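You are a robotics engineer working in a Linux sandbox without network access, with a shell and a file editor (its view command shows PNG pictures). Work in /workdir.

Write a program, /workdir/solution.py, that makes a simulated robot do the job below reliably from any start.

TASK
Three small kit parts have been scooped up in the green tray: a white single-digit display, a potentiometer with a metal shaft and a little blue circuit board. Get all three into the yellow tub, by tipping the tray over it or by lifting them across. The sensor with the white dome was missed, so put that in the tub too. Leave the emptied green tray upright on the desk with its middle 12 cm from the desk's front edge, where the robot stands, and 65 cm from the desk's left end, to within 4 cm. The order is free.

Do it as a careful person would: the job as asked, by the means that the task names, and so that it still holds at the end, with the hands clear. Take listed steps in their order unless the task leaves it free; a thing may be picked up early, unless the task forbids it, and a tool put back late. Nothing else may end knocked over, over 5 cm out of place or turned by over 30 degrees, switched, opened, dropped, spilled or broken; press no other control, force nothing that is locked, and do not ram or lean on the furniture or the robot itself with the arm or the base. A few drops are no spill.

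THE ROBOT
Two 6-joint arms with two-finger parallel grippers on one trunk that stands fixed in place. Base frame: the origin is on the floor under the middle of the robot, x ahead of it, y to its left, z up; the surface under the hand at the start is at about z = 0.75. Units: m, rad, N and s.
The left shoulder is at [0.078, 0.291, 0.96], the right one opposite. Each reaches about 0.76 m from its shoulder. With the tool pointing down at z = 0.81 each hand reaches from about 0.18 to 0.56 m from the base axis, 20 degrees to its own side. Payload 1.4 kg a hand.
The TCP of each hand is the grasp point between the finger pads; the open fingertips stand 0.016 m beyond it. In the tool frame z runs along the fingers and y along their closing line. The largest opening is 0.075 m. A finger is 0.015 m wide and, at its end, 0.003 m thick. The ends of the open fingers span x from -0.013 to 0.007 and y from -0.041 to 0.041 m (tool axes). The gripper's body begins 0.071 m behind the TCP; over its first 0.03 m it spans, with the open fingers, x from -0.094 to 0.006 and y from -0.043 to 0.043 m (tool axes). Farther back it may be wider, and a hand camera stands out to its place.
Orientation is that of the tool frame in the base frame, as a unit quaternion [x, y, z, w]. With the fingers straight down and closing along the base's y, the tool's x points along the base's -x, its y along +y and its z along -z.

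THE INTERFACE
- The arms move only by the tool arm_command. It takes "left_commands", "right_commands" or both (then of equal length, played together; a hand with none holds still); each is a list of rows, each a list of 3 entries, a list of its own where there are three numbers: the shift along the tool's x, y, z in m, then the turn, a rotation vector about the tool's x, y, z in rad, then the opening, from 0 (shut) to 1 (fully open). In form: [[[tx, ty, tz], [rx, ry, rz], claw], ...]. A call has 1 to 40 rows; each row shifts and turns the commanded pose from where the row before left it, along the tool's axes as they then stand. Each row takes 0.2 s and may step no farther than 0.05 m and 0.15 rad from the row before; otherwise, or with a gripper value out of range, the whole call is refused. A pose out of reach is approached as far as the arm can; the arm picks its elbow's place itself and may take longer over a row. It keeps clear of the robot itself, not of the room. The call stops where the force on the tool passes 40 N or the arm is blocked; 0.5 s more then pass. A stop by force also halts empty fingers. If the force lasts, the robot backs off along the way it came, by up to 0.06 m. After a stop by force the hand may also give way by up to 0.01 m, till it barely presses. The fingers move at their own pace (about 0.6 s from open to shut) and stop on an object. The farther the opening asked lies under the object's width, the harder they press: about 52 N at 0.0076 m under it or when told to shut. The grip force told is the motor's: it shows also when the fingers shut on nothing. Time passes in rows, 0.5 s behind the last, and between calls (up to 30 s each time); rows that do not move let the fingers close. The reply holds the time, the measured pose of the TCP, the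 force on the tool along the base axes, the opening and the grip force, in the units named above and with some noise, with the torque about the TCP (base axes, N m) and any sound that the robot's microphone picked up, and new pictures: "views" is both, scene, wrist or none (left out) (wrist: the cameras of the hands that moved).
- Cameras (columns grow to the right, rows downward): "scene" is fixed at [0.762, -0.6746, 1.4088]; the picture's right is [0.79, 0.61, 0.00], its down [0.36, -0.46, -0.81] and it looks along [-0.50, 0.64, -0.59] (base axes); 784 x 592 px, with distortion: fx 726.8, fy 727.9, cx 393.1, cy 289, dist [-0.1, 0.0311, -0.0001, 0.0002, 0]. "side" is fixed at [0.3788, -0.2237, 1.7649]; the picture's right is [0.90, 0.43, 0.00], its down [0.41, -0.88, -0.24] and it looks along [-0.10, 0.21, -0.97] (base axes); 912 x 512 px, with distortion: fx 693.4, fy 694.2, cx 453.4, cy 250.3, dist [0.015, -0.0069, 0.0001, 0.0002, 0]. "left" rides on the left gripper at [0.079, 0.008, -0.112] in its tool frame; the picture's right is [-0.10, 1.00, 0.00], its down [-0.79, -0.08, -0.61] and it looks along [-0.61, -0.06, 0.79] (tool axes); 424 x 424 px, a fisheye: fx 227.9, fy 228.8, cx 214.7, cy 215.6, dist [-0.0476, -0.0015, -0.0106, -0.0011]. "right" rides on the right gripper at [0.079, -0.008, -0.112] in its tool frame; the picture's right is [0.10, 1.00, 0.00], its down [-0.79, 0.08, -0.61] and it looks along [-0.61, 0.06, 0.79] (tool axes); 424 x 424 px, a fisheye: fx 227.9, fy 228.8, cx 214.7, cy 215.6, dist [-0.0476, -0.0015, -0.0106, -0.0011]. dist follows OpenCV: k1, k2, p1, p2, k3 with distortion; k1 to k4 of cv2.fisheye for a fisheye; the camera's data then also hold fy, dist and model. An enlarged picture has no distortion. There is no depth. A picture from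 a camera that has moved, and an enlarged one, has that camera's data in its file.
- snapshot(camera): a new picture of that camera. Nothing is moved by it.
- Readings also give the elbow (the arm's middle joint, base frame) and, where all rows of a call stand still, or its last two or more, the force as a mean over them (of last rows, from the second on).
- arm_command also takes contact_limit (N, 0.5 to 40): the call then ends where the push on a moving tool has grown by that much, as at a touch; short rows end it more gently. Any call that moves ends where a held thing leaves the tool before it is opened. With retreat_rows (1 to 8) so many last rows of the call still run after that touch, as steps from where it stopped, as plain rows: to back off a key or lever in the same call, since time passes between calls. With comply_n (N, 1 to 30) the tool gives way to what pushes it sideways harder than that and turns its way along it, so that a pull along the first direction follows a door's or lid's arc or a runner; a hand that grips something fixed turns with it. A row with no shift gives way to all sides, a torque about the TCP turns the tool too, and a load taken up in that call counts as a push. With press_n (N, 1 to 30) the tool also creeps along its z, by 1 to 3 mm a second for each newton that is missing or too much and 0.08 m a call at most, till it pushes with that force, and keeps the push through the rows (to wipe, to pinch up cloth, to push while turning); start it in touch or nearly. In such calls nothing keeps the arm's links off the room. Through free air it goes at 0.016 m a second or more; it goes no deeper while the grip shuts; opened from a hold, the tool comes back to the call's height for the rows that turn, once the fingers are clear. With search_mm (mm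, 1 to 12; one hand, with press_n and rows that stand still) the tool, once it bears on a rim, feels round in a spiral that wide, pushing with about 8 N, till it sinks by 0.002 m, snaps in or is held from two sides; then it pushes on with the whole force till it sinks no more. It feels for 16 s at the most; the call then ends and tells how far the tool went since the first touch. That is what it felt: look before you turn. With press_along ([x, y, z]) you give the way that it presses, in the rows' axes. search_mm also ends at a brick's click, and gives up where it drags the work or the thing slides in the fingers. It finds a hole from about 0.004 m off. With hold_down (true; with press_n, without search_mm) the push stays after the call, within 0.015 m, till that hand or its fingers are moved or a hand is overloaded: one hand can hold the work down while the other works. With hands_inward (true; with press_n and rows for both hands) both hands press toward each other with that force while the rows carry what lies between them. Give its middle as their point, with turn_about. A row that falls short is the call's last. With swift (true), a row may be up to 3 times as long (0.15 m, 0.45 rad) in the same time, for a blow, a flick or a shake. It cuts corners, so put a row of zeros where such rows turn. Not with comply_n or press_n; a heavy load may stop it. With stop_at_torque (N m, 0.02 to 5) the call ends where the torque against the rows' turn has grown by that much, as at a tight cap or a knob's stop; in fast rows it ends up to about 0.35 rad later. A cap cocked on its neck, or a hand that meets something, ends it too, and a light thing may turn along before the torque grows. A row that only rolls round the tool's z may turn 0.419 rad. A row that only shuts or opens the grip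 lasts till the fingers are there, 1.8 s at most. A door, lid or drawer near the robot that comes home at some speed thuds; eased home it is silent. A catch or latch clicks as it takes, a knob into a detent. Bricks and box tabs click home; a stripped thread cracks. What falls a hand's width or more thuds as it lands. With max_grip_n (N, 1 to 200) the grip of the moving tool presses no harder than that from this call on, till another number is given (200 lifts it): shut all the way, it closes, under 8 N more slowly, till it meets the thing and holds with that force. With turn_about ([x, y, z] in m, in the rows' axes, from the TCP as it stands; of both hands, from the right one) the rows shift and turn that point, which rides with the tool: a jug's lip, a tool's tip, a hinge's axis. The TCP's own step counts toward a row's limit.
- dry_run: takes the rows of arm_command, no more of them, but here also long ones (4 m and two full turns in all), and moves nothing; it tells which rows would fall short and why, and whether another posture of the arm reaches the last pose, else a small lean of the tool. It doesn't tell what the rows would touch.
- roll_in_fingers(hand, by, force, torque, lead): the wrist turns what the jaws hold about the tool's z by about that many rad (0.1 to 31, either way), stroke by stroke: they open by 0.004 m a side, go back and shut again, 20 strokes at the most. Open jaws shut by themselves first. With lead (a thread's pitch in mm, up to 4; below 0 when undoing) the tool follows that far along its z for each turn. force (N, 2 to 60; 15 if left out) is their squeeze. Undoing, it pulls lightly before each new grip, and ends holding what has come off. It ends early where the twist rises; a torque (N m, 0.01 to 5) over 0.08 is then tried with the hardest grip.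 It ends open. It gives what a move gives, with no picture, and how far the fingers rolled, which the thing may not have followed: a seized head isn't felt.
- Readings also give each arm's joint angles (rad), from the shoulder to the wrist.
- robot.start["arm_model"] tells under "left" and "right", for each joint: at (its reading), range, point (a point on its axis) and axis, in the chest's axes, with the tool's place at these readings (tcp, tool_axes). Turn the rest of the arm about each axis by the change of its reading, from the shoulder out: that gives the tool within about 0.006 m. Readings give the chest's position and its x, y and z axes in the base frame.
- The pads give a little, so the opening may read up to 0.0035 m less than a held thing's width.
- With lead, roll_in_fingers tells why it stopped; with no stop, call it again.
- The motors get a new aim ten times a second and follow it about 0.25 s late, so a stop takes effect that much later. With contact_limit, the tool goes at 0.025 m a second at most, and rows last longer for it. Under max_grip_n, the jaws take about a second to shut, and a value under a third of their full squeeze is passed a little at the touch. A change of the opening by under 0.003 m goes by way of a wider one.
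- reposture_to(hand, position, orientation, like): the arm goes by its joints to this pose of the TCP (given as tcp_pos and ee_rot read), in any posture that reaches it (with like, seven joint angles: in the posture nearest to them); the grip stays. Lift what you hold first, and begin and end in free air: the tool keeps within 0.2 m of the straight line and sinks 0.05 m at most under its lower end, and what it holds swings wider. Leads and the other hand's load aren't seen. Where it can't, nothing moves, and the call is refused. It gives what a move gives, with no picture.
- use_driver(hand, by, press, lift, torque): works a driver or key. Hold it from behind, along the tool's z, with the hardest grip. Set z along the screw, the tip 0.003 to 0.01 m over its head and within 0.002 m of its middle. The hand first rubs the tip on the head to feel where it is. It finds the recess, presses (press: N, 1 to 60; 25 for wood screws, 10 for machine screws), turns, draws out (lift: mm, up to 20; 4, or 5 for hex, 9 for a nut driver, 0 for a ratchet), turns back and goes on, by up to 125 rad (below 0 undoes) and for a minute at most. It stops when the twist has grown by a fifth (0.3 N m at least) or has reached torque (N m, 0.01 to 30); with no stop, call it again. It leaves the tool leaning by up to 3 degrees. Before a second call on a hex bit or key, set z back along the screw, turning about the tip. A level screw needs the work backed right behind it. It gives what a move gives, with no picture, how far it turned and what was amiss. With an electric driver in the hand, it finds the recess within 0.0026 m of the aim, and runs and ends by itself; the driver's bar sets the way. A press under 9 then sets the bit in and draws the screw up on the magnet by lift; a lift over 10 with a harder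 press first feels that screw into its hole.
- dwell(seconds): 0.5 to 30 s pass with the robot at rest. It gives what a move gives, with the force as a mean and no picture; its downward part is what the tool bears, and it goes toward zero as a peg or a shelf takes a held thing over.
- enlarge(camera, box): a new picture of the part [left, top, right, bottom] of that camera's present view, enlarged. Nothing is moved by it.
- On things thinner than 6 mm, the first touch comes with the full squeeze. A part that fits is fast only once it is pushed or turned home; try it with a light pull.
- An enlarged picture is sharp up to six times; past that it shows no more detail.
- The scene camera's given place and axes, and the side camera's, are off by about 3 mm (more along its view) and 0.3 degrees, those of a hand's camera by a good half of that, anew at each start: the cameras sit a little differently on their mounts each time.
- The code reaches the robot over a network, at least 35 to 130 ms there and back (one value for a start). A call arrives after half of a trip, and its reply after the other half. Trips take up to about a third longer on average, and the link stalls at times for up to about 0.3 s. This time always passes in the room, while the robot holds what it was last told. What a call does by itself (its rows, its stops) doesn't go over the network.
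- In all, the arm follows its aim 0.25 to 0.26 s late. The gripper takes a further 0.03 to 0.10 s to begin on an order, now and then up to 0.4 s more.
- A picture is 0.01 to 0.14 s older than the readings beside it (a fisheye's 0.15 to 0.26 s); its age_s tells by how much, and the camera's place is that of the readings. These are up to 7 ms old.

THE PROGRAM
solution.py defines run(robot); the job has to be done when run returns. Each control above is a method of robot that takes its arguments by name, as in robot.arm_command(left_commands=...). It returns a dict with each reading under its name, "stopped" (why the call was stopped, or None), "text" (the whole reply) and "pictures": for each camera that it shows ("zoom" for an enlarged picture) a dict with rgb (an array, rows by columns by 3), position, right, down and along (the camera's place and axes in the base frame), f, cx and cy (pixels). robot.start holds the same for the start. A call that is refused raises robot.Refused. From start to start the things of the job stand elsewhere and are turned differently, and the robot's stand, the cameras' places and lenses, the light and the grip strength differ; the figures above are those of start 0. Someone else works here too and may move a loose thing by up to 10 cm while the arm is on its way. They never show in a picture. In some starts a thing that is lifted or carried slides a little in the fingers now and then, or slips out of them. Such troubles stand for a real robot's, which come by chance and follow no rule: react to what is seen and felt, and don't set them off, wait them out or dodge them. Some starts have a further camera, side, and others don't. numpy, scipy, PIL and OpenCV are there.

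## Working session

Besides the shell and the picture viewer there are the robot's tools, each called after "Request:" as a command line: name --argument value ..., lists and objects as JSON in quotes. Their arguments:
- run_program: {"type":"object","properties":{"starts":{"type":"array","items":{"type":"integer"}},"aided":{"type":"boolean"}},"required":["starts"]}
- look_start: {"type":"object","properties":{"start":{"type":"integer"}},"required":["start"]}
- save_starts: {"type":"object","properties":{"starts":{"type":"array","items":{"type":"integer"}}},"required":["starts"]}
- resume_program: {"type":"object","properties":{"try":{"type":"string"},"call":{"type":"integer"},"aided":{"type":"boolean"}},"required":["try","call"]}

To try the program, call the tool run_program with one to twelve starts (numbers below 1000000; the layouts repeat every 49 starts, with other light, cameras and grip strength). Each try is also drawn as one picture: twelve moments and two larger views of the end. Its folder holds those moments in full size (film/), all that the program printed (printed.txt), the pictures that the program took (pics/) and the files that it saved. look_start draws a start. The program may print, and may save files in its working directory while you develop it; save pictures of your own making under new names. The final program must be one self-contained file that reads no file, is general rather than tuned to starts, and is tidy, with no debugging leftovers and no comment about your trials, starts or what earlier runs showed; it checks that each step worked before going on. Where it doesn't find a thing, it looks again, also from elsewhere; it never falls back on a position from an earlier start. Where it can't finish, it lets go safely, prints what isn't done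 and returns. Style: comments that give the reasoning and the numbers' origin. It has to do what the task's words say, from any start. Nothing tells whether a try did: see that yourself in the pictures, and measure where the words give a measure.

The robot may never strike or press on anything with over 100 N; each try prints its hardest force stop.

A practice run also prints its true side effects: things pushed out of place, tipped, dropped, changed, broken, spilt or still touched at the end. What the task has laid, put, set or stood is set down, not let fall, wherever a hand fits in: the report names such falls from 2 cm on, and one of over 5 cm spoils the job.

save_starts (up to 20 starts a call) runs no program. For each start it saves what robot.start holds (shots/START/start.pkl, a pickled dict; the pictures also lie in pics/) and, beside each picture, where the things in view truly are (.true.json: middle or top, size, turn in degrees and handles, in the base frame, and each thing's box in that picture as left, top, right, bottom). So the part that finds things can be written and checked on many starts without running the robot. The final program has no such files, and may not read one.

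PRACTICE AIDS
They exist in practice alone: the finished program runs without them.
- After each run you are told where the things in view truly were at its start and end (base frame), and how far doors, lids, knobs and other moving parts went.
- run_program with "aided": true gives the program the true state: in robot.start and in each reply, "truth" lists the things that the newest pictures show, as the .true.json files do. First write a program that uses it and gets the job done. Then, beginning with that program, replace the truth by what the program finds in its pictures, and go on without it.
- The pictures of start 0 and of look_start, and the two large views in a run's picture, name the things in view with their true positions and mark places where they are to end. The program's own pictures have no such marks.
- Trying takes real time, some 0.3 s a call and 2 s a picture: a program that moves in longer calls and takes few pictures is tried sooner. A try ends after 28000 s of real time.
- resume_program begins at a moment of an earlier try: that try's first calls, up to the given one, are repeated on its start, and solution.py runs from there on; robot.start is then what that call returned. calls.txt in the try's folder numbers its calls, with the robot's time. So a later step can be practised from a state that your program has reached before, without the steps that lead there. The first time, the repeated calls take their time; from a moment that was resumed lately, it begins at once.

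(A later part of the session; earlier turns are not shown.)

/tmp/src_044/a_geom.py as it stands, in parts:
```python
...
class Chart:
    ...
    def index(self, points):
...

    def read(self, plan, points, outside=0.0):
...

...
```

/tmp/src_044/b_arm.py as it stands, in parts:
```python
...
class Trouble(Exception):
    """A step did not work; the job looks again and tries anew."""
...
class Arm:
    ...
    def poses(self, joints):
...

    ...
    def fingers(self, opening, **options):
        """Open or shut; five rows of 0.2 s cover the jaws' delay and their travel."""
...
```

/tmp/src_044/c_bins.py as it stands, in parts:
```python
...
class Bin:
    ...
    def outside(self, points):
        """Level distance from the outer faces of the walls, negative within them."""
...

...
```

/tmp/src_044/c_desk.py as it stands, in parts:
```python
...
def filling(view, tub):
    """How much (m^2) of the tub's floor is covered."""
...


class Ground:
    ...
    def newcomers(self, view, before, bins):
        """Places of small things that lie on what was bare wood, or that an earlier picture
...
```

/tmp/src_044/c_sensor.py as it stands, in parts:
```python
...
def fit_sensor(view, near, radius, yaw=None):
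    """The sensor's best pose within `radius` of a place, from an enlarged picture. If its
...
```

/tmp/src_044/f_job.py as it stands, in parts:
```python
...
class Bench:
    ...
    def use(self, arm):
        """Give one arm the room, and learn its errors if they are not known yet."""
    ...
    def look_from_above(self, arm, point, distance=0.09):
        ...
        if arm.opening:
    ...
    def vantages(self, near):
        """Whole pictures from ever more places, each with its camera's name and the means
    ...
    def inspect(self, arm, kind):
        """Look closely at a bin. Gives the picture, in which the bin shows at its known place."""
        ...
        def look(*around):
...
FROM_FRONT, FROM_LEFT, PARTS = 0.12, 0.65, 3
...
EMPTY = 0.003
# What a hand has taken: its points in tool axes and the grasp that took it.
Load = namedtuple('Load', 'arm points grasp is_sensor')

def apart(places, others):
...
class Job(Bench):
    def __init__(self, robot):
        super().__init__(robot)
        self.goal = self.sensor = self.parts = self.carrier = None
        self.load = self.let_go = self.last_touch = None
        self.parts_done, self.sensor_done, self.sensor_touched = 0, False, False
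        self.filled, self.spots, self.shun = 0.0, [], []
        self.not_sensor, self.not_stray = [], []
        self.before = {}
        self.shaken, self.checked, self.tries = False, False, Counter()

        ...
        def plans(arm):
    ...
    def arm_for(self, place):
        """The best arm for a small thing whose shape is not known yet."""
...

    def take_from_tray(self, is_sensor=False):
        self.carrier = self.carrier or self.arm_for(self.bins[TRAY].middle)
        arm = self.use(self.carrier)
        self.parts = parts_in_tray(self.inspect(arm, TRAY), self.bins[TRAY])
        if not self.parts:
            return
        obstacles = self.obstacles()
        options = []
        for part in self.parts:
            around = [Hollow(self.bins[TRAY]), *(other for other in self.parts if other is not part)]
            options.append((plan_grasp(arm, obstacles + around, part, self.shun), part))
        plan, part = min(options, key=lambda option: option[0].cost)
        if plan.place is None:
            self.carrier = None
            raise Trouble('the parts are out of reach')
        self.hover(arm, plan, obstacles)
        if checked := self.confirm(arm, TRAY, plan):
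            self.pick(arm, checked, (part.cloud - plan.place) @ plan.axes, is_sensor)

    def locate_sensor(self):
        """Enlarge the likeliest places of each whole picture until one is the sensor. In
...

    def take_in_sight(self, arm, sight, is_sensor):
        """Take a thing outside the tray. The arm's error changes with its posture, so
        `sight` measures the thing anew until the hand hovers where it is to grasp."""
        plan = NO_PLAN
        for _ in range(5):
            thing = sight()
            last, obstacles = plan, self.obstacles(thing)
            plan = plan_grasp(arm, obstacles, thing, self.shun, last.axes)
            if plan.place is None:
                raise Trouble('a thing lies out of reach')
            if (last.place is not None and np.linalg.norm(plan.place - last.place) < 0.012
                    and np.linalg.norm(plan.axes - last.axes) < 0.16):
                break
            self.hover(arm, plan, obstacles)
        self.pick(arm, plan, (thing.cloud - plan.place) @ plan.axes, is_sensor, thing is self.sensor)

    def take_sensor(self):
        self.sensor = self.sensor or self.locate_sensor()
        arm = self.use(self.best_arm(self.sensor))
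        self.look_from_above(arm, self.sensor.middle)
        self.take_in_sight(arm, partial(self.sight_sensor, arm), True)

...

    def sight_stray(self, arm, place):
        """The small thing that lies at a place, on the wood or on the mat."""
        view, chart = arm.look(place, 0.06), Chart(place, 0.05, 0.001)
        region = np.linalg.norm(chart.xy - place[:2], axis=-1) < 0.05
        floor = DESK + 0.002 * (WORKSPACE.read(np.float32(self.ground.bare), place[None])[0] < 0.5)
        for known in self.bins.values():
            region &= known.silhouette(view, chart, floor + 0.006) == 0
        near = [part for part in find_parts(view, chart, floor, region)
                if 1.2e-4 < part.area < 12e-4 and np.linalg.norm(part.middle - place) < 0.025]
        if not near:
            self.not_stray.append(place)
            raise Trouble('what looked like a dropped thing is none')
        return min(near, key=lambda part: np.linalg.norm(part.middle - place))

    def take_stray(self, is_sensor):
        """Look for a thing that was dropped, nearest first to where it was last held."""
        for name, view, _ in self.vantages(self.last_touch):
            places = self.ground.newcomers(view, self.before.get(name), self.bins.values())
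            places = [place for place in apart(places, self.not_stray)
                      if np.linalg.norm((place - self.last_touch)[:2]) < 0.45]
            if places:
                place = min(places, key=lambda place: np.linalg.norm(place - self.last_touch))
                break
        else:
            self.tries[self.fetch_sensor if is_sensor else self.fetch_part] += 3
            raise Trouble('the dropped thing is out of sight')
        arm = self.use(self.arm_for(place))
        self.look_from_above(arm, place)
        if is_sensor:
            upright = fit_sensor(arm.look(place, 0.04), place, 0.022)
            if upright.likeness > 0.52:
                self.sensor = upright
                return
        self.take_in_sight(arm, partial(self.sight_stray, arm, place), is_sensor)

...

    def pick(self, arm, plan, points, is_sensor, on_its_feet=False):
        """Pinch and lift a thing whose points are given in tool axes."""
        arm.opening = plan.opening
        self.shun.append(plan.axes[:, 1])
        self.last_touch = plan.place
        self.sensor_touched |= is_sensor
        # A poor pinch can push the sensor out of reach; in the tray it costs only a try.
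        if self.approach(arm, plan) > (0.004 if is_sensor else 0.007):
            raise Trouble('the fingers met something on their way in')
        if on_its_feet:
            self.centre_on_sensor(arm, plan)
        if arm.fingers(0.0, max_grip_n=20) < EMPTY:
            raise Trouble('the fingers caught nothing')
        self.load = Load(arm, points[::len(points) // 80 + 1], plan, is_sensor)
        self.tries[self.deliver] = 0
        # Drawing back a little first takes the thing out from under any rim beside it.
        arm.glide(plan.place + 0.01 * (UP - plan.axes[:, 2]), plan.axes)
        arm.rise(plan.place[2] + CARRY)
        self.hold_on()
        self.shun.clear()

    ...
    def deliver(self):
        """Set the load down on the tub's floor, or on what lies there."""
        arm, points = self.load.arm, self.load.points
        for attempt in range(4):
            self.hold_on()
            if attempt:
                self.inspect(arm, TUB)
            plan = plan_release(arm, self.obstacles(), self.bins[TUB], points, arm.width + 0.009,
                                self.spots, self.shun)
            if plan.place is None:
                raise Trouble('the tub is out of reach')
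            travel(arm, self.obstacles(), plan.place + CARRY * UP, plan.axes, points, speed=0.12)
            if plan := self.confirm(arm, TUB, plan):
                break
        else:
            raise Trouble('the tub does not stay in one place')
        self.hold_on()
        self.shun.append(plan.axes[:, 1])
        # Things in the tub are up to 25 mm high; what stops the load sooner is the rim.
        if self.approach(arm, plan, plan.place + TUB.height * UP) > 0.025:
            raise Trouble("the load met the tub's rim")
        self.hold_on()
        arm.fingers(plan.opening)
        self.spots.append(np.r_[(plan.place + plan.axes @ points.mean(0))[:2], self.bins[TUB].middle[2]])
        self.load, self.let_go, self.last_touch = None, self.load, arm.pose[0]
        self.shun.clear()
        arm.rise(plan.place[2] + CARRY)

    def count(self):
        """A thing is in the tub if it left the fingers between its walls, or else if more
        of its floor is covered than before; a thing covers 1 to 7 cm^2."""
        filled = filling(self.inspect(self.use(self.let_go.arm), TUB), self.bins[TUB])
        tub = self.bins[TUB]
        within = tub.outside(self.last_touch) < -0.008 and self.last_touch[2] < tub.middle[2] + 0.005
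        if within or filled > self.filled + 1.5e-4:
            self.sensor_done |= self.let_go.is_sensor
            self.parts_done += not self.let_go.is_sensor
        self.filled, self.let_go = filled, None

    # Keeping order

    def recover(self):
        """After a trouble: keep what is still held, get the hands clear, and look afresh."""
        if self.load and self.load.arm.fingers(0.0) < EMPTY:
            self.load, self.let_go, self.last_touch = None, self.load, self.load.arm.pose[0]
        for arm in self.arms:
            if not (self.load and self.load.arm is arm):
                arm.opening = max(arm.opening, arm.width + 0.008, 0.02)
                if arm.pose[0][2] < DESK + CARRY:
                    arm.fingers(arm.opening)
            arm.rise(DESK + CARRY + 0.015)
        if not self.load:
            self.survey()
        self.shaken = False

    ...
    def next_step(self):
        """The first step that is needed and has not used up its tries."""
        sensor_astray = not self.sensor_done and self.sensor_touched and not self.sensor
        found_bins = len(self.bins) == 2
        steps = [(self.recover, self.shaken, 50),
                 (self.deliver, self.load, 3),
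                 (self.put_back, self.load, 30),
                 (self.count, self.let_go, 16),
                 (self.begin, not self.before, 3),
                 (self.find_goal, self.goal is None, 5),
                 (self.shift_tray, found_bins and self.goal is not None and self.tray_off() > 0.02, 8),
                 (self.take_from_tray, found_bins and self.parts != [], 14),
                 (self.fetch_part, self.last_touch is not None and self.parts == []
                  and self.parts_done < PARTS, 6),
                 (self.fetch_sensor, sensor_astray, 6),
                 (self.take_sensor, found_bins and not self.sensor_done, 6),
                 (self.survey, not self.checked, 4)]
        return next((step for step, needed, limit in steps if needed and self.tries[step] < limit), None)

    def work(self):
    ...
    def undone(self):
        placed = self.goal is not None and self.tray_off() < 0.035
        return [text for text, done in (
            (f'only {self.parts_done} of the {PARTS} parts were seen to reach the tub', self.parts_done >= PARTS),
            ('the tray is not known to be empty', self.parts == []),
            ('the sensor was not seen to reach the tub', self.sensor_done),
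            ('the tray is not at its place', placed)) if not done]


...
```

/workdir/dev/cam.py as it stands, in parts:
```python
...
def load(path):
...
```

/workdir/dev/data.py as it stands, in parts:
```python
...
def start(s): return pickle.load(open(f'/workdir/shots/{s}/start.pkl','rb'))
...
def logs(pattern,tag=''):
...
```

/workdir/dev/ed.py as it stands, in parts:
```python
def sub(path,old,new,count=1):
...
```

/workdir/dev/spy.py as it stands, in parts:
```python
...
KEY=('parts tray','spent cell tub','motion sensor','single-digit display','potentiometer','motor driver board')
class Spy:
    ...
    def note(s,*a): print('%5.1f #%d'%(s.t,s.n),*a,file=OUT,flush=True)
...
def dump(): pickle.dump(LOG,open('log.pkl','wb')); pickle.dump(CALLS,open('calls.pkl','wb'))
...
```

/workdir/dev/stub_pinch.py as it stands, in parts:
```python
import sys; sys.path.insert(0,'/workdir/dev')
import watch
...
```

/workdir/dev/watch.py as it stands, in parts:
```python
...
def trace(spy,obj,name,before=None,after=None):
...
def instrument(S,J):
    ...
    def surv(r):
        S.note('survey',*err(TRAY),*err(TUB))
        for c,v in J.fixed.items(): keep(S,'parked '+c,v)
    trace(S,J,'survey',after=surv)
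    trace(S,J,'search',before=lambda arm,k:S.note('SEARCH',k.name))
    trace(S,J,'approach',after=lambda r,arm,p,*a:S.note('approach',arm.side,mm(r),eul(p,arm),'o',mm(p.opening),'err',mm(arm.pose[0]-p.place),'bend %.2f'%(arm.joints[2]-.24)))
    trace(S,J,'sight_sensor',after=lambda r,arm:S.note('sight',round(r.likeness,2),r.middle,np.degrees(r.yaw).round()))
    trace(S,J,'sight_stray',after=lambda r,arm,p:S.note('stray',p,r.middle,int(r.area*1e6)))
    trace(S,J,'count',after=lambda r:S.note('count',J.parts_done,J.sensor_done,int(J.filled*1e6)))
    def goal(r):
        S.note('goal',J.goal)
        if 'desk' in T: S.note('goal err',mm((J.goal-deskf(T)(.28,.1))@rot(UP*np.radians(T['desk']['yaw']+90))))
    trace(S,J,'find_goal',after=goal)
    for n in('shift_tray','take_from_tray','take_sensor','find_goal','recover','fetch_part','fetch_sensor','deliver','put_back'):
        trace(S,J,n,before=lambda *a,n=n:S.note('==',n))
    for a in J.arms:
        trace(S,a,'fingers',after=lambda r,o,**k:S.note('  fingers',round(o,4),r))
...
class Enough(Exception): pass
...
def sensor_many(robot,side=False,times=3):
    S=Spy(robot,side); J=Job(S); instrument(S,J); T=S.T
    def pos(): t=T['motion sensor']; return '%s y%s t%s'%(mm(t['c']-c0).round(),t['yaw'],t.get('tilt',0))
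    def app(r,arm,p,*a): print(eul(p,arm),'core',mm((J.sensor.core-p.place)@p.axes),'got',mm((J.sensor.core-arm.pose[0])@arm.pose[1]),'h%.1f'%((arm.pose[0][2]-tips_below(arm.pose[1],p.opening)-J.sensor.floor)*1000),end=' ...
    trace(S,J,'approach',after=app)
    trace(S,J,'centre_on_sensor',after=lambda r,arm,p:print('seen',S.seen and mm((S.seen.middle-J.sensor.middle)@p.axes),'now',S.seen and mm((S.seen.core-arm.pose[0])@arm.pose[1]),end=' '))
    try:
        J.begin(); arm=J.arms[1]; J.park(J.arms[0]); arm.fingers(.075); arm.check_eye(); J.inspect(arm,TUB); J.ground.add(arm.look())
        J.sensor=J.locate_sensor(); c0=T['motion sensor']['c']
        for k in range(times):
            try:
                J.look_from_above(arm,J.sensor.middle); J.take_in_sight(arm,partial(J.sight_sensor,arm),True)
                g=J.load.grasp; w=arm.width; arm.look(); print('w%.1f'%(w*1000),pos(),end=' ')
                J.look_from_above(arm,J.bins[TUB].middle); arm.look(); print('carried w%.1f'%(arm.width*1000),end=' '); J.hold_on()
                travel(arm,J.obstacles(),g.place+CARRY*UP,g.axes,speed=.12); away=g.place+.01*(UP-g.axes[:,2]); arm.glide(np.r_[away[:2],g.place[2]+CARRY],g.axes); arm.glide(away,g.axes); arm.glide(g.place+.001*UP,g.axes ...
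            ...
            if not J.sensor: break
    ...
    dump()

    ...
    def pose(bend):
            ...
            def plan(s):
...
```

```bash
cd /workdir; cat > /tmp/e.py <<'EOF'
import sys,re; sys.path.insert(0,'/workdir/dev')
from ed import sub
sub('f_job','''        self.load = self.let_go = self.last_touch = None
        self.parts_done, self.sensor_done, self.sensor_touched = 0, False, False
''','''        self.load = self.let_go = None
        # By 'part' and 'sensor': how many are in the tub, and where one may have gone astray.
        self.done, self.lost_at = Counter(), {}
''')
s=open('/workdir/src/f_job.py').read()
a=s.index("    def take_stray(self"); b=s.index("    def pick(self")
s=s[:a]+'''    def take_stray(self, what):
        """Look for a thing that was lost, nearest first to where that happened."""
        lost_at = self.lost_at.get(what, self.bins[TRAY].middle)
        for name, view, _ in self.vantages(lost_at):
            if places := self.strays(view, self.before.get(name), lost_at, 0.3):
                break
        else:
            self.lost_at.pop(what, None)
            # What slipped out over the tub and lies nowhere round it has fallen in.
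            if self.bins[TUB].outside(lost_at) > 0.03:
                raise Trouble(f'the lost {what} is out of sight')
            self.done[what] += 1
            return
        place = places[0]
        arm = self.use(self.arm_for(place))
        self.look_from_above(arm, place)
        if what == 'sensor':
            upright = fit_sensor(arm.look(place, 0.04), place, 0.022)
            if upright.likeness > 0.52:
                self.sensor = upright
                return
        self.take_in_sight(arm, partial(self.sight_stray, arm, place), what)

    def fetch_part(self):
        self.take_stray('part')

    def fetch_sensor(self):
        self.take_from_tray('sensor')
        if not self.parts:
            self.take_stray('sensor')
        self.parts = []

'''+s[b:]
a=s.index("    def count(self"); b=s.index("    # Keeping order")
s=s[:a]+'''    def count(self):
        """A thing is in the tub if it left the fingers between its walls and more of the floor
        is covered than before, by 1.5 cm^2 or more. If it lies on the others, it may cover
        none; then it must do that nothing lies beside the tub."""
        (arm, _, _, what), place = self.let_go
        filled, tub = filling(self.inspect(self.use(arm), TUB), self.bins[TUB]), self.bins[TUB]
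        within = tub.outside(place) < -0.008 and place[2] < tub.middle[2] + 0.005
        if within and (filled > self.filled + 1.5e-4 or not self.strays(arm.look(), None, tub.middle, 0.12)):
            self.done[what] += 1
        else:
            self.lost_at[what] = place
        self.filled, self.let_go = filled, None

'''+s[b:]
s=s.replace('''    def sight_stray(self''','''    def strays(self, view, before, near, radius):
        """Places within a radius at which something new has come to lie, the nearest first."""
        places = apart(self.ground.newcomers(view, before, self.bins.values()), self.not_stray)
        distances = [np.linalg.norm((place - near)[:2]) for place in places]
        return [places[k] for k in np.argsort(distances) if distances[k] < radius]

    def sight_stray(self''')
open('/workdir/src/f_job.py','w').write(s)
sub('f_job',"'arm points grasp is_sensor')","'arm points grasp what')")
sub('f_job',"# What a hand has taken: its points in tool axes and the grasp that took it.","# What a hand has taken, 'part' or 'sensor', its points in tool axes and the grasp that took it.")
sub('f_job',"def take_from_tray(self, is_sensor=False)","def take_from_tray(self, what='part')")
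sub('f_job',"@ plan.axes, is_sensor)","@ plan.axes, what)")
sub('f_job',"def take_in_sight(self, arm, sight, is_sensor)","def take_in_sight(self, arm, sight, what)")
sub('f_job',"@ plan.axes, is_sensor, thing","@ plan.axes, what, thing")
sub('f_job',"partial(self.sight_sensor, arm), True)","partial(self.sight_sensor, arm), 'sensor')")
sub('f_job',"points, is_sensor, on_its_feet","points, what, on_its_feet")
sub('f_job','''        self.last_touch = plan.place
        self.sensor_touched |= is_sensor
''','''        if what == 'sensor':
            self.lost_at[what] = plan.place
''')
sub('f_job',"(0.004 if is_sensor else 0.007)","(0.004 if what == 'sensor' else 0.007)")
sub('f_job',"plan, is_sensor)\n        self.tries","plan, what)\n        self.tries")
sub('f_job',"self.load, self.let_go, self.last_touch = None, self.load, arm.pose[0]","self.load, self.let_go = None, (self.load, arm.pose[0])")
sub('f_job',"self.load, self.let_go, self.last_touch = None, self.load, self.load.arm.pose[0]","self.load, self.let_go = None, (self.load, self.load.arm.pose[0])")
sub('f_job',"sensor_astray = not self.sensor_done and self.sensor_touched and not self.sensor\n","sensor_astray = not self.done['sensor'] and 'sensor' in self.lost_at and not self.sensor\n")
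sub('f_job','''(self.fetch_part, self.last_touch is not None and self.parts == []
                  and self.parts_done < PARTS, 6),''','''(self.fetch_part, self.parts == [] and self.done['part'] < PARTS, 4),''')
sub('f_job',"found_bins and not self.sensor_done","found_bins and not self.done['sensor']")
sub('f_job',"""(f'only {self.parts_done} of the {PARTS} parts were seen to reach the tub', self.parts_done >= PARTS),""","""(f"only {self.done['part']} of {PARTS} parts were seen to reach the tub", self.done['part'] >= PARTS),""")
sub('f_job',"reach the tub', self.sensor_done)","reach the tub', self.done['sensor'])")
w=open('/workdir/dev/watch.py').read()
w=w.replace("J.parts_done,J.sensor_done","dict(J.done)").replace("partial(J.sight_sensor,arm),True)","partial(J.sight_sensor,arm),'sensor')")
w+='''

def faulty(robot,plans,side=False,limit=1100):
    """plans: list of fault lists, chosen by the start's own noise. Faults: ('drop',what,nth,phase,share), ('belief',kind,step,nth,dx,dy,dyaw)."""
    S=Spy(robot,side); J=Job(S); instrument(S,J)
    import os,re
    faults=plans if not isinstance(plans,dict) else plans[min(plans,key=lambda k:np.linalg.norm(np.array(STARTS[k])-robot.start['left_tcp_pos']))]
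    print(faults); picks=Counter(); state=dict(phase=None); fired=set()
    trace(S,J,'pick',before=lambda arm,p,pts,what,*a:(picks.update([what]),state.update(phase='lift')))
    trace(S,J,'deliver',before=lambda:state.update(phase='carry'))
    trace(S,J,'confirm',after=lambda r,arm,k,p:k is TUB and state.update(phase='lower'))
    for arm in J.arms:
        def wrap_follow(arm=arm,orig=arm.follow):
            def follow(path,speed=.18):
                for f in faults:
                    if f[0]=='drop' and f not in fired and J.load and J.load.arm is arm and J.load.what==f[1] and picks[f[1]]==f[2] and state['phase']==f[3]:
                        if f[3]=='lift' and np.ptp(arm.poses(path)[0][:,2])<.03: continue
                        fired.add(f); orig(path[:max(2,int(len(path)*f[4]))],speed); S.note('INJECT',f,arm.pose[0])
                        arm.fingers(arm.width+.015); arm.fingers(0.); arm.look(); raise Trouble('injected drop')
                return orig(path,speed)
            arm.follow=follow
        wrap_follow()
    seen=Counter()
    def belief(name):
        def before(*a):
            seen[name]+=1
            for f in faults:
                if f[0]=='belief' and f[2]==name and f[3]==seen[name]:
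                    d=np.array([f[4],f[5],0]); S.note('INJECT',f)
                    if f[1]=='sensor': J.sensor=J.sensor or J.locate_sensor(); J.sensor.middle=J.sensor.middle+d; J.sensor.yaw+=f[6]
                    else: k=dict(tray=TRAY,tub=TUB)[f[1]]; b=J.bins[k]; J.bins[k]=Bin(k,b.middle+d,b.yaw+f[6])
        trace(S,J,name,before=before)
    for n in('shift_tray','take_from_tray','take_sensor','deliver','count','find_goal'): belief(n)
    def stop():
        if S.t>limit: raise Enough
    trace(S,J,'next_step',before=stop)
    try: J.work(); print(J.undone() or 'Done',round(S.t))
    except Enough: print('ENOUGH')
    except Exception: S.note(traceback.format_exc()); print('CRASH',traceback.format_exc()[-200:])
    S.note('END',*[(k[:6],(S.T[k]['c']).round(3)) for k in KEY if k in S.T]); dump()
import glob as _g
STARTS={int(p.split('/')[-2]):None for p in _g.glob('/workdir/shots/*/start.pkl')}
class _Starts(dict):
    def __getitem__(s,k): return pickle.load(open('/workdir/shots/%d/start.pkl'%k,'rb'))['left_tcp_pos']
STARTS=_Starts()
'''
open('/workdir/dev/watch.py','w').write(w)
EOF
python /tmp/e.py; grep -n "is_sensor\|last_touch\|parts_done\|sensor_done\|sensor_touched" src/f_job.py dev/watch.py
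cat > solution.py <<'EOF'
import sys; sys.path.insert(0,'/workdir/dev')
import watch
P={0:[('drop','part',1,'carry',.5),('drop','sensor',1,'lift',.9)],
   3:[('drop','part',2,'carry',.97),('drop','sensor',1,'carry',.3)],
   6:[('drop','part',3,'carry',.7),('drop','sensor',1,'lift',.6)],
   12:[('drop','part',1,'lift',.9),('drop','part',3,'carry',.6),('drop','sensor',1,'carry',.75)],
   }
def run(robot): watch.faulty(robot,P)
EOF
python -c "
import sys; sys.path.insert(0,'dev'); sys.path.insert(0,'src')
import os; os.chdir('/tmp')
sys.path.insert(0,'/workdir/dev'); import watch; print([watch.STARTS[k] for k in (0,3,6,12)])"
```

```text
[[0.2911, 0.1644, 0.9913], [0.2977, 0.1476, 0.9918], [0.2426, 0.3145, 0.8754], [0.2632, 0.0697, 0.992]]
```

Request:
run_program --starts '[0,3,6,12]' --aided true

```text
start 0: the program ran to its end; ended at 575 s after 318 calls; force stops 0; side effects: none; picture: runs/045_start0/film.png
truly, at the start (base frame, m): motion sensor middle [0.619, -0.107, 0.764], turned -34.0 degrees; spent cell tub top [0.281, -0.13, 0.752], turned 21.0 degrees; motor driver board middle [0.437, 0.1, 0.76], turned -90.0 degrees; single-digit display middle [0.375, 0.097, 0.759], turned -90.0 degrees; potentiometer middle [0.406, 0.105, 0.762], turned -90.0 degrees; parts tray middle [0.392, 0.11, 0.763], turned 0.0 degrees; desk middle [0.65, -0.2, 0.375], turned -90.0 degrees; remote right key middle [0.515, -0.37, 0.759], slid to -0.0 (shut 0.0, open 0.0); remote three key middle [0.511, -0.352, 0.759], slid to -0.0 (shut 0.0, open 0.0); remote six key middle [0.509, -0.342, 0.759], slid to -0.0 (shut 0.0, open 0.0); remote nine key middle [0.506, -0.332, 0.759], slid to -0.0 (shut 0.0, open 0.0); remote hash key middle [0.504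, -0.322, 0.759], slid to -0.0 (shut 0.0, open 0.0); remote up key middle [0.529, -0.378, 0.759], slid to -0.0 (shut 0.0, open 0.0); remote ok key middle [0.526, -0.368, 0.759], slid to -0.0 (shut 0.0, open 0.0); remote down key middle [0.524, -0.359, 0.759], slid to -0.0 (shut 0.0, open 0.0); remote two key middle [0.521, -0.349, 0.759], slid to -0.0 (shut 0.0, open 0.0)
truly, at the end (base frame, m): motion sensor middle [0.305, -0.127, 0.768], turned -89.0 degrees; spent cell tub top [0.282, -0.132, 0.752], turned 21.0 degrees; motor driver board middle [0.288, -0.15, 0.758], turned -144.0 degrees; single-digit display middle [0.26, -0.139, 0.761], turned 45.0 degrees; potentiometer middle [0.279, -0.117, 0.76], turned -161.0 degrees; parts tray middle [0.284, 0.103, 0.762], turned 0.0 degrees; desk middle [0.65, -0.2, 0.375], turned -90.0 degrees; remote right key middle [0.515, -0.37, 0.759], slid to -0.0 (shut 0.0, open 0.0); remote three key middle [0.511, -0.352, 0.759], slid to -0.0 (shut 0.0, open 0.0); remote six key middle [0.509, -0.342, 0.759], slid to -0.0 (shut 0.0, open 0.0); remote nine key middle [0.506, -0.332, 0.759], slid to -0.0 (shut 0.0, open 0.0); remote up key middle [0.529, -0.378, 0.759], slid to -0.0 (shut 0.0, open 0.0); remote ok key middle [0.526, -0.368, 0.759], slid to -0.0 (shut 0.0, open 0.0); remote hash key middle [0.504, -0.322, 0.759], slid to -0.0 (shut 0.0, open 0.0); remote down key middle [0.524, -0.359, 0.759], slid to -0.0 (shut 0.0, open 0.0); remote two key middle [0.521, -0.349, 0.759], slid to -0.0 (shut 0.0, open 0.0)
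truly, parts that move: remote right key slides from 0 (shut) to 0 (open) mm: -0 at the start, -0 to -0 on the way, -0 at the end; remote three key slides from 0 (shut) to 0 (open) mm: -0 at the start, -0 to -0 on the way, -0 at the end; remote six key slides from 0 (shut) to 0 (open) mm: -0 at the start, -0 to -0 on the way, -0 at the end; remote nine key slides from 0 (shut) to 0 (open) mm: -0 at the start, -0 to -0 on the way, -0 at the end; remote hash key slides from 0 (shut) to 0 (open) mm: -0 at the start, -0 to -0 on the way, -0 at the end; remote up key slides from 0 (shut) to 0 (open) mm: -0 at the start, -0 to -0 on the way, -0 at the end; remote ok key slides from 0 (shut) to 0 (open) mm: -0 at the start, -0 to -0 on the way, -0 at the end; remote down key slides from 0 (shut) to 0 (open) mm: -0 at the start, -0 to -0 on the way, -0 at the end
[('drop', 'part', 1, 'carry', 0.5), ('drop', 'sensor', 1, 'lift', 0.9)]
Trouble in deliver: injected drop
Trouble in fetch_part: what looked like a dropped thing is none
Trouble in fetch_part: the fingers caught nothing
Trouble in fetch_part: the fingers caught nothing
Trouble in take_sensor: injected drop
['only 2 of 3 parts were seen to reach the tub'] 574

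start 3: the program ran to its end; ended at 667 s after 361 calls; force stops 0; side effects: none; picture: runs/045_start3/film.png
truly, at the start (base frame, m): motion sensor middle [0.669, -0.107, 0.764], turned -34.0 degrees; spent cell tub top [0.306, -0.112, 0.752], turned -50.0 degrees; motor driver board middle [0.487, 0.1, 0.76], turned -90.0 degrees; single-digit display middle [0.425, 0.097, 0.759], turned -90.0 degrees; potentiometer middle [0.456, 0.105, 0.762], turned -90.0 degrees; parts tray middle [0.442, 0.11, 0.763], turned 0.0 degrees; desk middle [0.7, -0.2, 0.375], turned -90.0 degrees; potentiometer shaft middle [0.468, 0.1, 0.762], turned to 0.0 degrees (shut 0.0, open 300.0); spent cell tub middle [0.306, -0.112, 0.775], turned -50.0 degrees; sleeved remote control middle [0.57, -0.344, 0.756], turned -168.0 degrees; left kit box clip middle [0.607, 0.261, 0.766], turned to 80.0 degrees (shut 0.0, open 80.0); fresh alkaline cell middle [0.608, -0.49, 0.761], turned -90.0 degrees; kit box lid middle [0.642, 0.164, 0.772], turned to 186.0 degrees (shut 0.0, open 186.0); sealed character display pack middle [0.529, -0.214, 0.761], turned 0.0 degrees; fan rig switch middle [0.549, -0.67, 0.779], slid to 0.0 (shut 0.0, open 0.008); jumper wire middle [0.584, -0.029, 0.755], turned 0.0 degrees
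truly, at the end (base frame, m): motion sensor middle [0.33, -0.107, 0.767], turned 165.0 degrees; spent cell tub top [0.311, -0.111, 0.752], turned -52.0 degrees; motor driver board middle [0.315, -0.113, 0.758], turned -147.0 degrees; single-digit display middle [0.297, -0.093, 0.758], turned -139.0 degrees; potentiometer middle [0.284, -0.108, 0.76], turned 32.0 degrees; parts tray middle [0.334, 0.101, 0.762], turned 1.0 degrees; desk middle [0.7, -0.2, 0.375], turned -90.0 degrees; fan rig switch middle [0.549, -0.67, 0.779], slid to 0.0 (shut 0.0, open 0.008); pliers middle [0.542, 0.66, 0.758], turned -98.0 degrees; sleeved remote control middle [0.57, -0.344, 0.756], turned -168.0 degrees; fresh alkaline cell middle [0.608, -0.49, 0.761], turned -90.0 degrees; potentiometer shaft middle [0.288, -0.106, 0.771], turned to 0.0 degrees (shut 0.0, open 300.0); spent cell tub middle [0.311, -0.111, 0.775], turned -52.0 degrees; fresh alkaline cell middle [0.624, -0.49, 0.761], turned -90.0 degrees; speed knob middle [0.545, -0.756, 0.782], turned to 0.0 degrees (shut 0.0, open 270.0)
truly, parts that move: potentiometer shaft turns from 0 (shut) to 300 (open) degrees: 0 at the start, 0 to 0 on the way, 0 at the end; left kit box clip turns from 0 (shut) to 80 (open) degrees: 80 at the start, 80 to 80 on the way, 80 at the end; kit box lid turns from 0 (shut) to 186 (open) degrees: 186 at the start, 186 to 186 on the way, 186 at the end; fan rig switch slides from 0 (shut) to 8 (open) mm: 0 at the start, 0 to 0 on the way, 0 at the end; remote up key slides from 0 (shut) to 0 (open) mm: -0 at the start, -0 to -0 on the way, -0 at the end; remote right key slides from 0 (shut) to 0 (open) mm: -0 at the start, -0 to -0 on the way, -0 at the end; remote three key slides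 from 0 (shut) to 0 (open) mm: -0 at the start, -0 to -0 on the way, -0 at the end; remote six key slides from 0 (shut) to 0 (open) mm: -0 at the start, -0 to -0 on the way, -0 at the end
[('drop', 'part', 2, 'carry', 0.97), ('drop', 'sensor', 1, 'carry', 0.3)]
Trouble in deliver: injected drop
Trouble in fetch_part: what looked like a dropped thing is none
Trouble in fetch_part: what looked like a dropped thing is none
Trouble in fetch_part: what looked like a dropped thing is none
Trouble in fetch_part: what looked like a dropped thing is none
Trouble in deliver: injected drop
Trouble in take_sensor: the sensor is not where it seemed to be
['only 2 of 3 parts were seen to reach the tub'] 665

start 6: the program ran to its end; ended at 532 s after 291 calls; force stops 0; side effects: none; picture: runs/045_start6/film.png
truly, at the start (base frame, m): motion sensor middle [0.433, -0.514, 0.764], turned -79.0 degrees; spent cell tub top [0.207, -0.235, 0.752], turned -18.0 degrees; motor driver board middle [0.45, -0.238, 0.76], turned -135.0 degrees; single-digit display middle [0.404, -0.197, 0.759], turned -135.0 degrees; potentiometer middle [0.432, -0.213, 0.762], turned -135.0 degrees; parts tray middle [0.426, -0.2, 0.763], turned -45.0 degrees; desk middle [0.389, -0.601, 0.375], turned -135.0 degrees; spent cell tub middle [0.207, -0.235, 0.775], turned -18.0 degrees; sealed character display pack middle [0.258, -0.49, 0.761], turned -45.0 degrees; sealed controller board pack middle [0.372, -0.456, 0.76], turned -45.0 degrees; jumper wire middle [0.427, -0.398, 0.755], turned -45.0 degrees; jumper wire middle [0.433, -0.399, 0.755], turned -45.0 degrees; ultrasonic sensor middle [0.345, -0.498, 0.759], turned -150.0 degrees; sealed diode pack middle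 [0.321, -0.532, 0.758], turned -45.0 degrees; rainbow ribbon cable middle [0.459, -0.413, 0.766], turned -45.0 degrees; clear kit box middle [0.476, -0.404, 0.77], turned -52.0 degrees
truly, at the end (base frame, m): motion sensor middle [0.223, -0.249, 0.769], turned -175.0 degrees; spent cell tub top [0.207, -0.235, 0.752], turned -18.0 degrees; motor driver board middle [0.19, -0.233, 0.758], turned 97.0 degrees; single-digit display middle [0.202, -0.26, 0.758], turned -135.0 degrees; potentiometer middle [0.214, -0.232, 0.762], turned -72.0 degrees; parts tray middle [0.336, -0.14, 0.762], turned -44.0 degrees; desk middle [0.389, -0.601, 0.375], turned -135.0 degrees; sealed character display pack middle [0.258, -0.49, 0.761], turned -45.0 degrees; sealed diode pack middle [0.321, -0.532, 0.758], turned -45.0 degrees; zip bag with a servo middle [0.286, -0.595, 0.76], turned -45.0 degrees; ultrasonic sensor middle [0.345, -0.498, 0.759], turned -150.0 degrees; sleeved remote control middle [0.195, -0.611, 0.756], turned 147.0 degrees; propeller middle [0.34, -0.563, 0.757], turned -45.0 degrees; sealed controller board pack middle [0.372, -0.456, 0.76], turned -45.0 degrees; zip bag with a motor middle [0.245, -0.651, 0.76], turned -45.0 degrees; black battery lead middle [0.399, -0.575, 0.755]
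truly, parts that move: potentiometer shaft turns from 0 (shut) to 300 (open) degrees: 0 at the start, 0 to 0 on the way, 0 at the end; remote zero key slides from 0 (shut) to 0 (open) mm: -0 at the start, -0 to -0 on the way, -0 at the end; remote star key slides from 0 (shut) to 0 (open) mm: -0 at the start, -0 to -0 on the way, -0 at the end; remote eight key slides from 0 (shut) to 0 (open) mm: -0 at the start, -0 to -0 on the way, -0 at the end; remote seven key slides from 0 (shut) to 0 (open) mm: -0 at the start, -0 to -0 on the way, -0 at the end; remote five key slides from 0 (shut) to 0 (open) mm: -0 at the start, -0 to -0 on the way, -0 at the end; kit box lid turns from 0 (shut) to 186 (open) degrees: 186 at the start, 186 to 186 on the way, 186 at the end; left kit box clip turns from 0 (shut) to 80 (open) degrees: 80 at the start, 80 to 80 on the way, 80 at the end
[('drop', 'part', 3, 'carry', 0.7), ('drop', 'sensor', 1, 'lift', 0.6)]
Trouble in deliver: injected drop
Trouble in take_sensor: injected drop
Done 530

start 12: the program ran to its end; ended at 605 s after 320 calls; force stops 0; side effects: none; picture: runs/045_start12/film.png
truly, at the start (base frame, m): motion sensor middle [0.645, -0.301, 0.764], turned -79.0 degrees; spent cell tub top [0.366, -0.014, 0.752], turned 170.0 degrees; motor driver board middle [0.662, -0.026, 0.76], turned -135.0 degrees; single-digit display middle [0.617, 0.016, 0.759], turned -135.0 degrees; potentiometer middle [0.644, -0.001, 0.762], turned -135.0 degrees; parts tray middle [0.638, 0.013, 0.763], turned -45.0 degrees; desk middle [0.601, -0.389, 0.375], turned -135.0 degrees; fresh alkaline cell middle [0.331, -0.528, 0.761], turned -135.0 degrees; fresh alkaline cell middle [0.343, -0.54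, 0.761], turned -135.0 degrees; spent cell tub middle [0.366, -0.014, 0.775], turned 170.0 degrees; fresh alkaline cell middle [0.355, -0.552, 0.761], turned -135.0 degrees; remote up key middle [0.39, -0.429, 0.759], slid to -0.0 (shut 0.0, open 0.0); remote right key middle [0.386, -0.414, 0.759], slid to -0.0 (shut 0.0, open 0.0); tray of fresh cells middle [0.361, -0.559, 0.76], turned -135.0 degrees; fresh alkaline cell middle [0.367, -0.565, 0.761], turned -135.0 degrees; fan rig switch middle [0.162, -0.614, 0.779], slid to 0.0 (shut 0.0, open 0.008)
truly, at the end (base frame, m): motion sensor middle [0.36, -0.023, 0.774], turned -15.0 degrees; spent cell tub top [0.365, -0.014, 0.752], turned 170.0 degrees; motor driver board middle [0.352, -0.014, 0.758], turned -101.0 degrees; single-digit display middle [0.385, -0.013, 0.758], turned -86.0 degrees; potentiometer middle [0.363, -0.036, 0.762], turned 69.0 degrees; parts tray middle [0.553, 0.078, 0.762], turned -46.0 degrees; desk middle [0.601, -0.389, 0.375], turned -135.0 degrees; fan rig switch middle [0.162, -0.614, 0.779], slid to 0.0 (shut 0.0, open 0.008); fresh alkaline cell middle [0.331, -0.528, 0.761], turned -135.0 degrees; fresh alkaline cell middle [0.343, -0.54, 0.761], turned -135.0 degrees; fresh alkaline cell middle [0.355, -0.552, 0.761], turned -135.0 degrees; fan rig shaft middle [0.151, -0.68, 0.821], turned to 0.0 degrees (shut 0.0, open 360.0); tray of fresh cells middle [0.361, -0.559, 0.76], turned -135.0 degrees; fresh alkaline cell middle [0.367, -0.565, 0.761], turned -135.0 degrees; remote up key middle [0.39, -0.429, 0.759], slid to -0.0 (shut 0.0, open 0.0); fresh alkaline cell middle [0.379, -0.577, 0.761], turned -135.0 degrees
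truly, parts that move: remote up key slides from 0 (shut) to 0 (open) mm: -0 at the start, -0 to -0 on the way, -0 at the end; remote right key slides from 0 (shut) to 0 (open) mm: -0 at the start, -0 to -0 on the way, -0 at the end; fan rig switch slides from 0 (shut) to 8 (open) mm: 0 at the start, 0 to 0 on the way, 0 at the end; remote ok key slides from 0 (shut) to 0 (open) mm: -0 at the start, -0 to -0 on the way, -0 at the end; fan rig shaft turns from 0 (shut) to 360 (open) degrees: 0 at the start, 0 to 0 on the way, 0 at the end; potentiometer shaft turns from 0 (shut) to 300 (open) degrees: 0 at the start, 0 to 0 on the way, 0 at the end; kit box lid turns from 0 (shut) to 186 (open) degrees: 186 at the start, 186 to 186 on the way, 186 at the end; contact spring slides from 0 (shut) to 8 (open) mm: -0 at the start, -0 to -0 on the way, -0 at the end
[('drop', 'part', 1, 'lift', 0.9), ('drop', 'part', 3, 'carry', 0.6), ('drop', 'sensor', 1, 'carry', 0.75)]
Trouble in take_from_tray: injected drop
Trouble in deliver: injected drop
Trouble in deliver: injected drop
Trouble in take_sensor: the sensor is not where it seemed to be
Done 602
```

```bash
cd /workdir; for r in 0 3; do echo "=== $r"; grep -n "INJECT\|newcomers\|stray\|TROUBLE\|count\|== fetch\|MOVED motion" runs/045_start$r/notes.txt | cut -c1-260; done; cd dev; python sh.py 045_start0 2 784 "parked scene"; cp /tmp/a.png /tmp/b.png
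```

```text
=== 0
39:119.0 #73 INJECT ('drop', 'part', 1, 'carry', 0.5) [ 0.2846 -0.0114  0.8406]
43:124.6 #77 TROUBLE deliver injected drop
48:140.1 #85 count {} 0
65:186.1 #110   newcomers [array([ 0.307, -0.033])]
66:186.1 #110 count {} 113
81:228.6 #135 count {'part': 1} 699
85:233.6 #138 == fetch_part
87:238.9 #142   newcomers [array([0.106, 0.678]), array([ 0.308, -0.031]), array([0.541, 0.422]), array([0.559, 0.671]), array([0.65, 0.48])]
94:279.2 #165 stray [ 0.3083 -0.0306  0.758 ] [ 0.3082 -0.0289  0.756 ] 192
95:286.1 #168 stray [ 0.3083 -0.0306  0.758 ] [ 0.3056 -0.0295  0.756 ] 291
106:316.8 #184 count {'part': 2} 909
107:316.8 #184 == fetch_part
109:321.8 #188   newcomers [array([0.541, 0.422]), array([0.556, 0.673]), array([0.65, 0.48])]
110:329.5 #191   newcomers [array([0.151, 0.651]), array([0.44 , 0.123])]
111:347.2 #195 TROUBLE sight_stray what looked like a dropped thing is none
114:351.9 #199 == fetch_part
116:351.9 #202   newcomers [array([0.541, 0.423]), array([0.56 , 0.674]), array([0.651, 0.48 ])]
117:361.4 #205   newcomers [array([0.152, 0.652]), array([0.44 , 0.121])]
118:365.7 #208   newcomers [array([ 0.417, -0.256]), array([0.441, 0.123]), array([0.645, 0.475])]
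119:375.6 #211 stray [ 0.4167 -0.256   0.758 ] [ 0.4352 -0.2648  0.756 ] 455
120:382.7 #214 stray [ 0.4167 -0.256   0.758 ] [ 0.4349 -0.2608  0.756 ] 193
123:394.3 #222 TROUBLE pick the fingers caught nothing
127:404.1 #228 == fetch_part
129:404.1 #231   newcomers [array([0.541, 0.422]), array([0.561, 0.672]), array([0.65, 0.48])]
130:413.4 #234   newcomers [array([0.151, 0.65 ]), array([0.44 , 0.124])]
131:417.6 #237   newcomers [array([ 0.416, -0.256]), array([0.441, 0.123]), array([0.647, 0.476])]
132:427.8 #240 stray [ 0.4161 -0.2562  0.758 ] [ 0.4366 -0.2626  0.756 ] 486
133:435.0 #243 stray [ 0.4161 -0.2562  0.758 ] [ 0.4354 -0.2576  0.756 ] 363
136:442.8 #246 TROUBLE pick the fingers caught nothing
153:493.8 #274    MOVED motion sensor [ 0.619 -0.107  0.764] -> [ 0.617 -0.114  0.785] -34.0 0
154:495.6 #275 INJECT ('drop', 'sensor', 1, 'lift', 0.9) [ 0.6079 -0.1222  0.8282]
157:501.6 #279 TROUBLE pick injected drop
162:515.9 #287 count {'part': 2} 927
174:548.4 #303    MOVED motion sensor [ 0.614 -0.113  0.764] -> [ 0.613 -0.12   0.781] -35.0 1
176:555.5 #305    MOVED motion sensor [ 0.612 -0.122  0.833] -> [ 0.294 -0.128  0.852] -70.0 27
179:562.5 #310    MOVED motion sensor [ 0.295 -0.127  0.78 ] -> [ 0.305 -0.127  0.768] -89.0 84
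182:568.5 #314 count {'part': 2, 'sensor': 1} 1323
=== 3
45:144.6 #92 count {'part': 1} 254
57:174.6 #106 INJECT ('drop', 'part', 2, 'carry', 0.97) [ 0.3154 -0.0972  0.855 ]
63:182.0 #110 TROUBLE deliver injected drop
68:198.8 #118 count {'part': 1} 254
95:244.7 #147 count {'part': 2} 985
99:249.6 #150 == fetch_part
101:255.2 #154   newcomers []
108:290.9 #177   newcomers [array([0.49 , 0.112])]
109:308.3 #181 TROUBLE sight_stray what looked like a dropped thing is none
112:313.2 #185 == fetch_part
114:313.2 #188   newcomers [array([0.201, 0.094])]
115:330.7 #191 stray [0.2015 0.094  0.758 ] [0.1855 0.0777 0.756 ] 268
116:336.8 #194 TROUBLE sight_stray what looked like a dropped thing is none
120:344.7 #200 == fetch_part
122:344.7 #203   newcomers []
123:355.8 #206   newcomers [array([0.49 , 0.112])]
124:359.8 #209   newcomers [array([0.203, 0.311]), array([0.492, 0.112])]
125:364.2 #212   newcomers [array([0.197, 0.222]), array([0.231, 0.272]), array([0.254, 0.31 ]), array([0.268, 0.334]), array([0.297, 0.391]), array([0.37 , 0.046]), array([0.486, 0.125])]
126:380.3 #216 TROUBLE sight_stray what looked like a dropped thing is none
129:385.5 #220 == fetch_part
131:385.5 #223   newcomers []
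132:396.5 #226   newcomers [array([ 0.2  , -0.177]), array([0.49 , 0.112])]
133:406.2 #229 TROUBLE sight_stray what looked like a dropped thing is none
167:535.5 #297    MOVED motion sensor [ 0.67  -0.108  0.765] -> [ 0.664 -0.117  0.779] -34.0 0
169:540.7 #299    MOVED motion sensor [ 0.662 -0.119  0.833] -> [ 0.564 -0.092  0.837] -39.0 8
170:540.7 #299 INJECT ('drop', 'sensor', 1, 'carry', 0.3) [ 0.5582 -0.0921  0.8414]
171:542.4 #300    MOVED motion sensor [ 0.564 -0.092  0.837] -> [ 0.56  -0.093  0.777] -34.0 12
174:547.0 #303 TROUBLE deliver injected drop
179:562.4 #311 count {'part': 2} 1193
182:572.5 #314 TROUBLE sight_sensor the sensor is not where it seemed to be
185:578.8 #318 == fetch_sensor
190:592.5 #325   newcomers [array([0.199, 0.103]), array([ 0.547, -0.1  ]), array([ 0.677, -0.108]), array([ 0.752, -0.108])]
203:638.0 #343    MOVED motion sensor [ 0.561 -0.093  0.777] -> [ 0.555 -0.098  0.793] -32.0 12
205:644.3 #345    MOVED motion sensor [ 0.554 -0.099  0.844] -> [ 0.32  -0.102  0.852] -48.0 33
208:646.9 #348    MOVED motion sensor [ 0.32  -0.102  0.852] -> [ 0.317 -0.104  0.833] -48.0 33
209:650.2 #350    MOVED motion sensor [ 0.319 -0.103  0.832] -> [ 0.315 -0.105  0.784] -48.0 33
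210:651.1 #351    MOVED motion sensor [ 0.315 -0.105  0.784] -> [ 0.318 -0.104  0.783] -48.0 33
212:653.9 #353    MOVED motion sensor [ 0.318 -0.105  0.783] -> [ 0.33  -0.107  0.766] 167.0 114
215:659.5 #357 count {'part': 2, 'sensor': 1} 1537
```

```bash
cd /workdir; cat dev/data.py; python - <<'EOF'
import sys; sys.path.insert(0,'/workdir/dev')
from data import *
for e in logs('045_start3'):
    if e['tag'].startswith(('wide','parked')): print(e['n'],e['tag'],end='; ')
EOF
```

```text
import sys,json,pickle,glob; sys.path.insert(0,'/workdir/src'); sys.path.insert(0,'/workdir/dev')
import numpy as np,cv2
from mont import mont
np.set_printoptions(suppress=True,linewidth=200,precision=4)
def start(s): return pickle.load(open(f'/workdir/shots/{s}/start.pkl','rb'))
def truth(s):
    T={}
    for f in glob.glob(f'/workdir/shots/{s}/pics/*.true.json'):
        d=json.load(open(f))
        for t in (d if isinstance(d,list) else d.get('things',d.get('truth'))): T.setdefault(t['name'],dict(t,c=np.array(t.get('centre',t.get('top')))))
    return T
def deskf(T):
    d=T['desk']; a=np.radians(d['yaw']+90); R=np.array([[np.cos(a),-np.sin(a),0],[np.sin(a),np.cos(a),0],[0,0,1]])
    return lambda x,y,z=.75: np.stack(np.broadcast_arrays(np.asarray(x)-.65,np.asarray(y)+.2,z),-1)@R.T+[d['c'][0],d['c'][1],0]
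def logs(pattern,tag=''):
    from a_geom import View
    for f in sorted(glob.glob(f'/workdir/runs/{pattern}/log.pkl')):
        for e in pickle.load(open(f,'rb')):
            if e['tag'].startswith(tag):
                v=View.__new__(View); v.__dict__.update(e['view']); v.rgb=cv2.imdecode(e['png'],1); v.hand=cv2.imdecode(e['hand'],0).astype(np.float32) if 'hand' in e else np.zeros(v.rgb.shape[:2],np.float32); e['v']=v; e['run']=f.split('/')[-2]; yield e
5 parked scene; 8 parked scene; 16 wide left; 21 wide left; 25 parked scene; 28 wide left; 30 wide left; 35 wide left; 37 wide left; 44 parked scene; 110 wide left; 115 parked scene; 154 parked scene; 157 parked scene; 165 wide right; 170 wide right; 174 parked scene; 177 wide right; 185 parked scene; 188 parked scene; 200 parked scene; 203 parked scene; 206 wide right; 209 wide right; 212 wide right; 220 parked scene; 223 parked scene; 226 wide right; 233 parked scene; 236 parked scene; 244 wide left; 257 wide left; 270 wide left; 303 wide right; 308 parked scene; 318 parked scene; 325 parked scene; 361 parked scene; 
```

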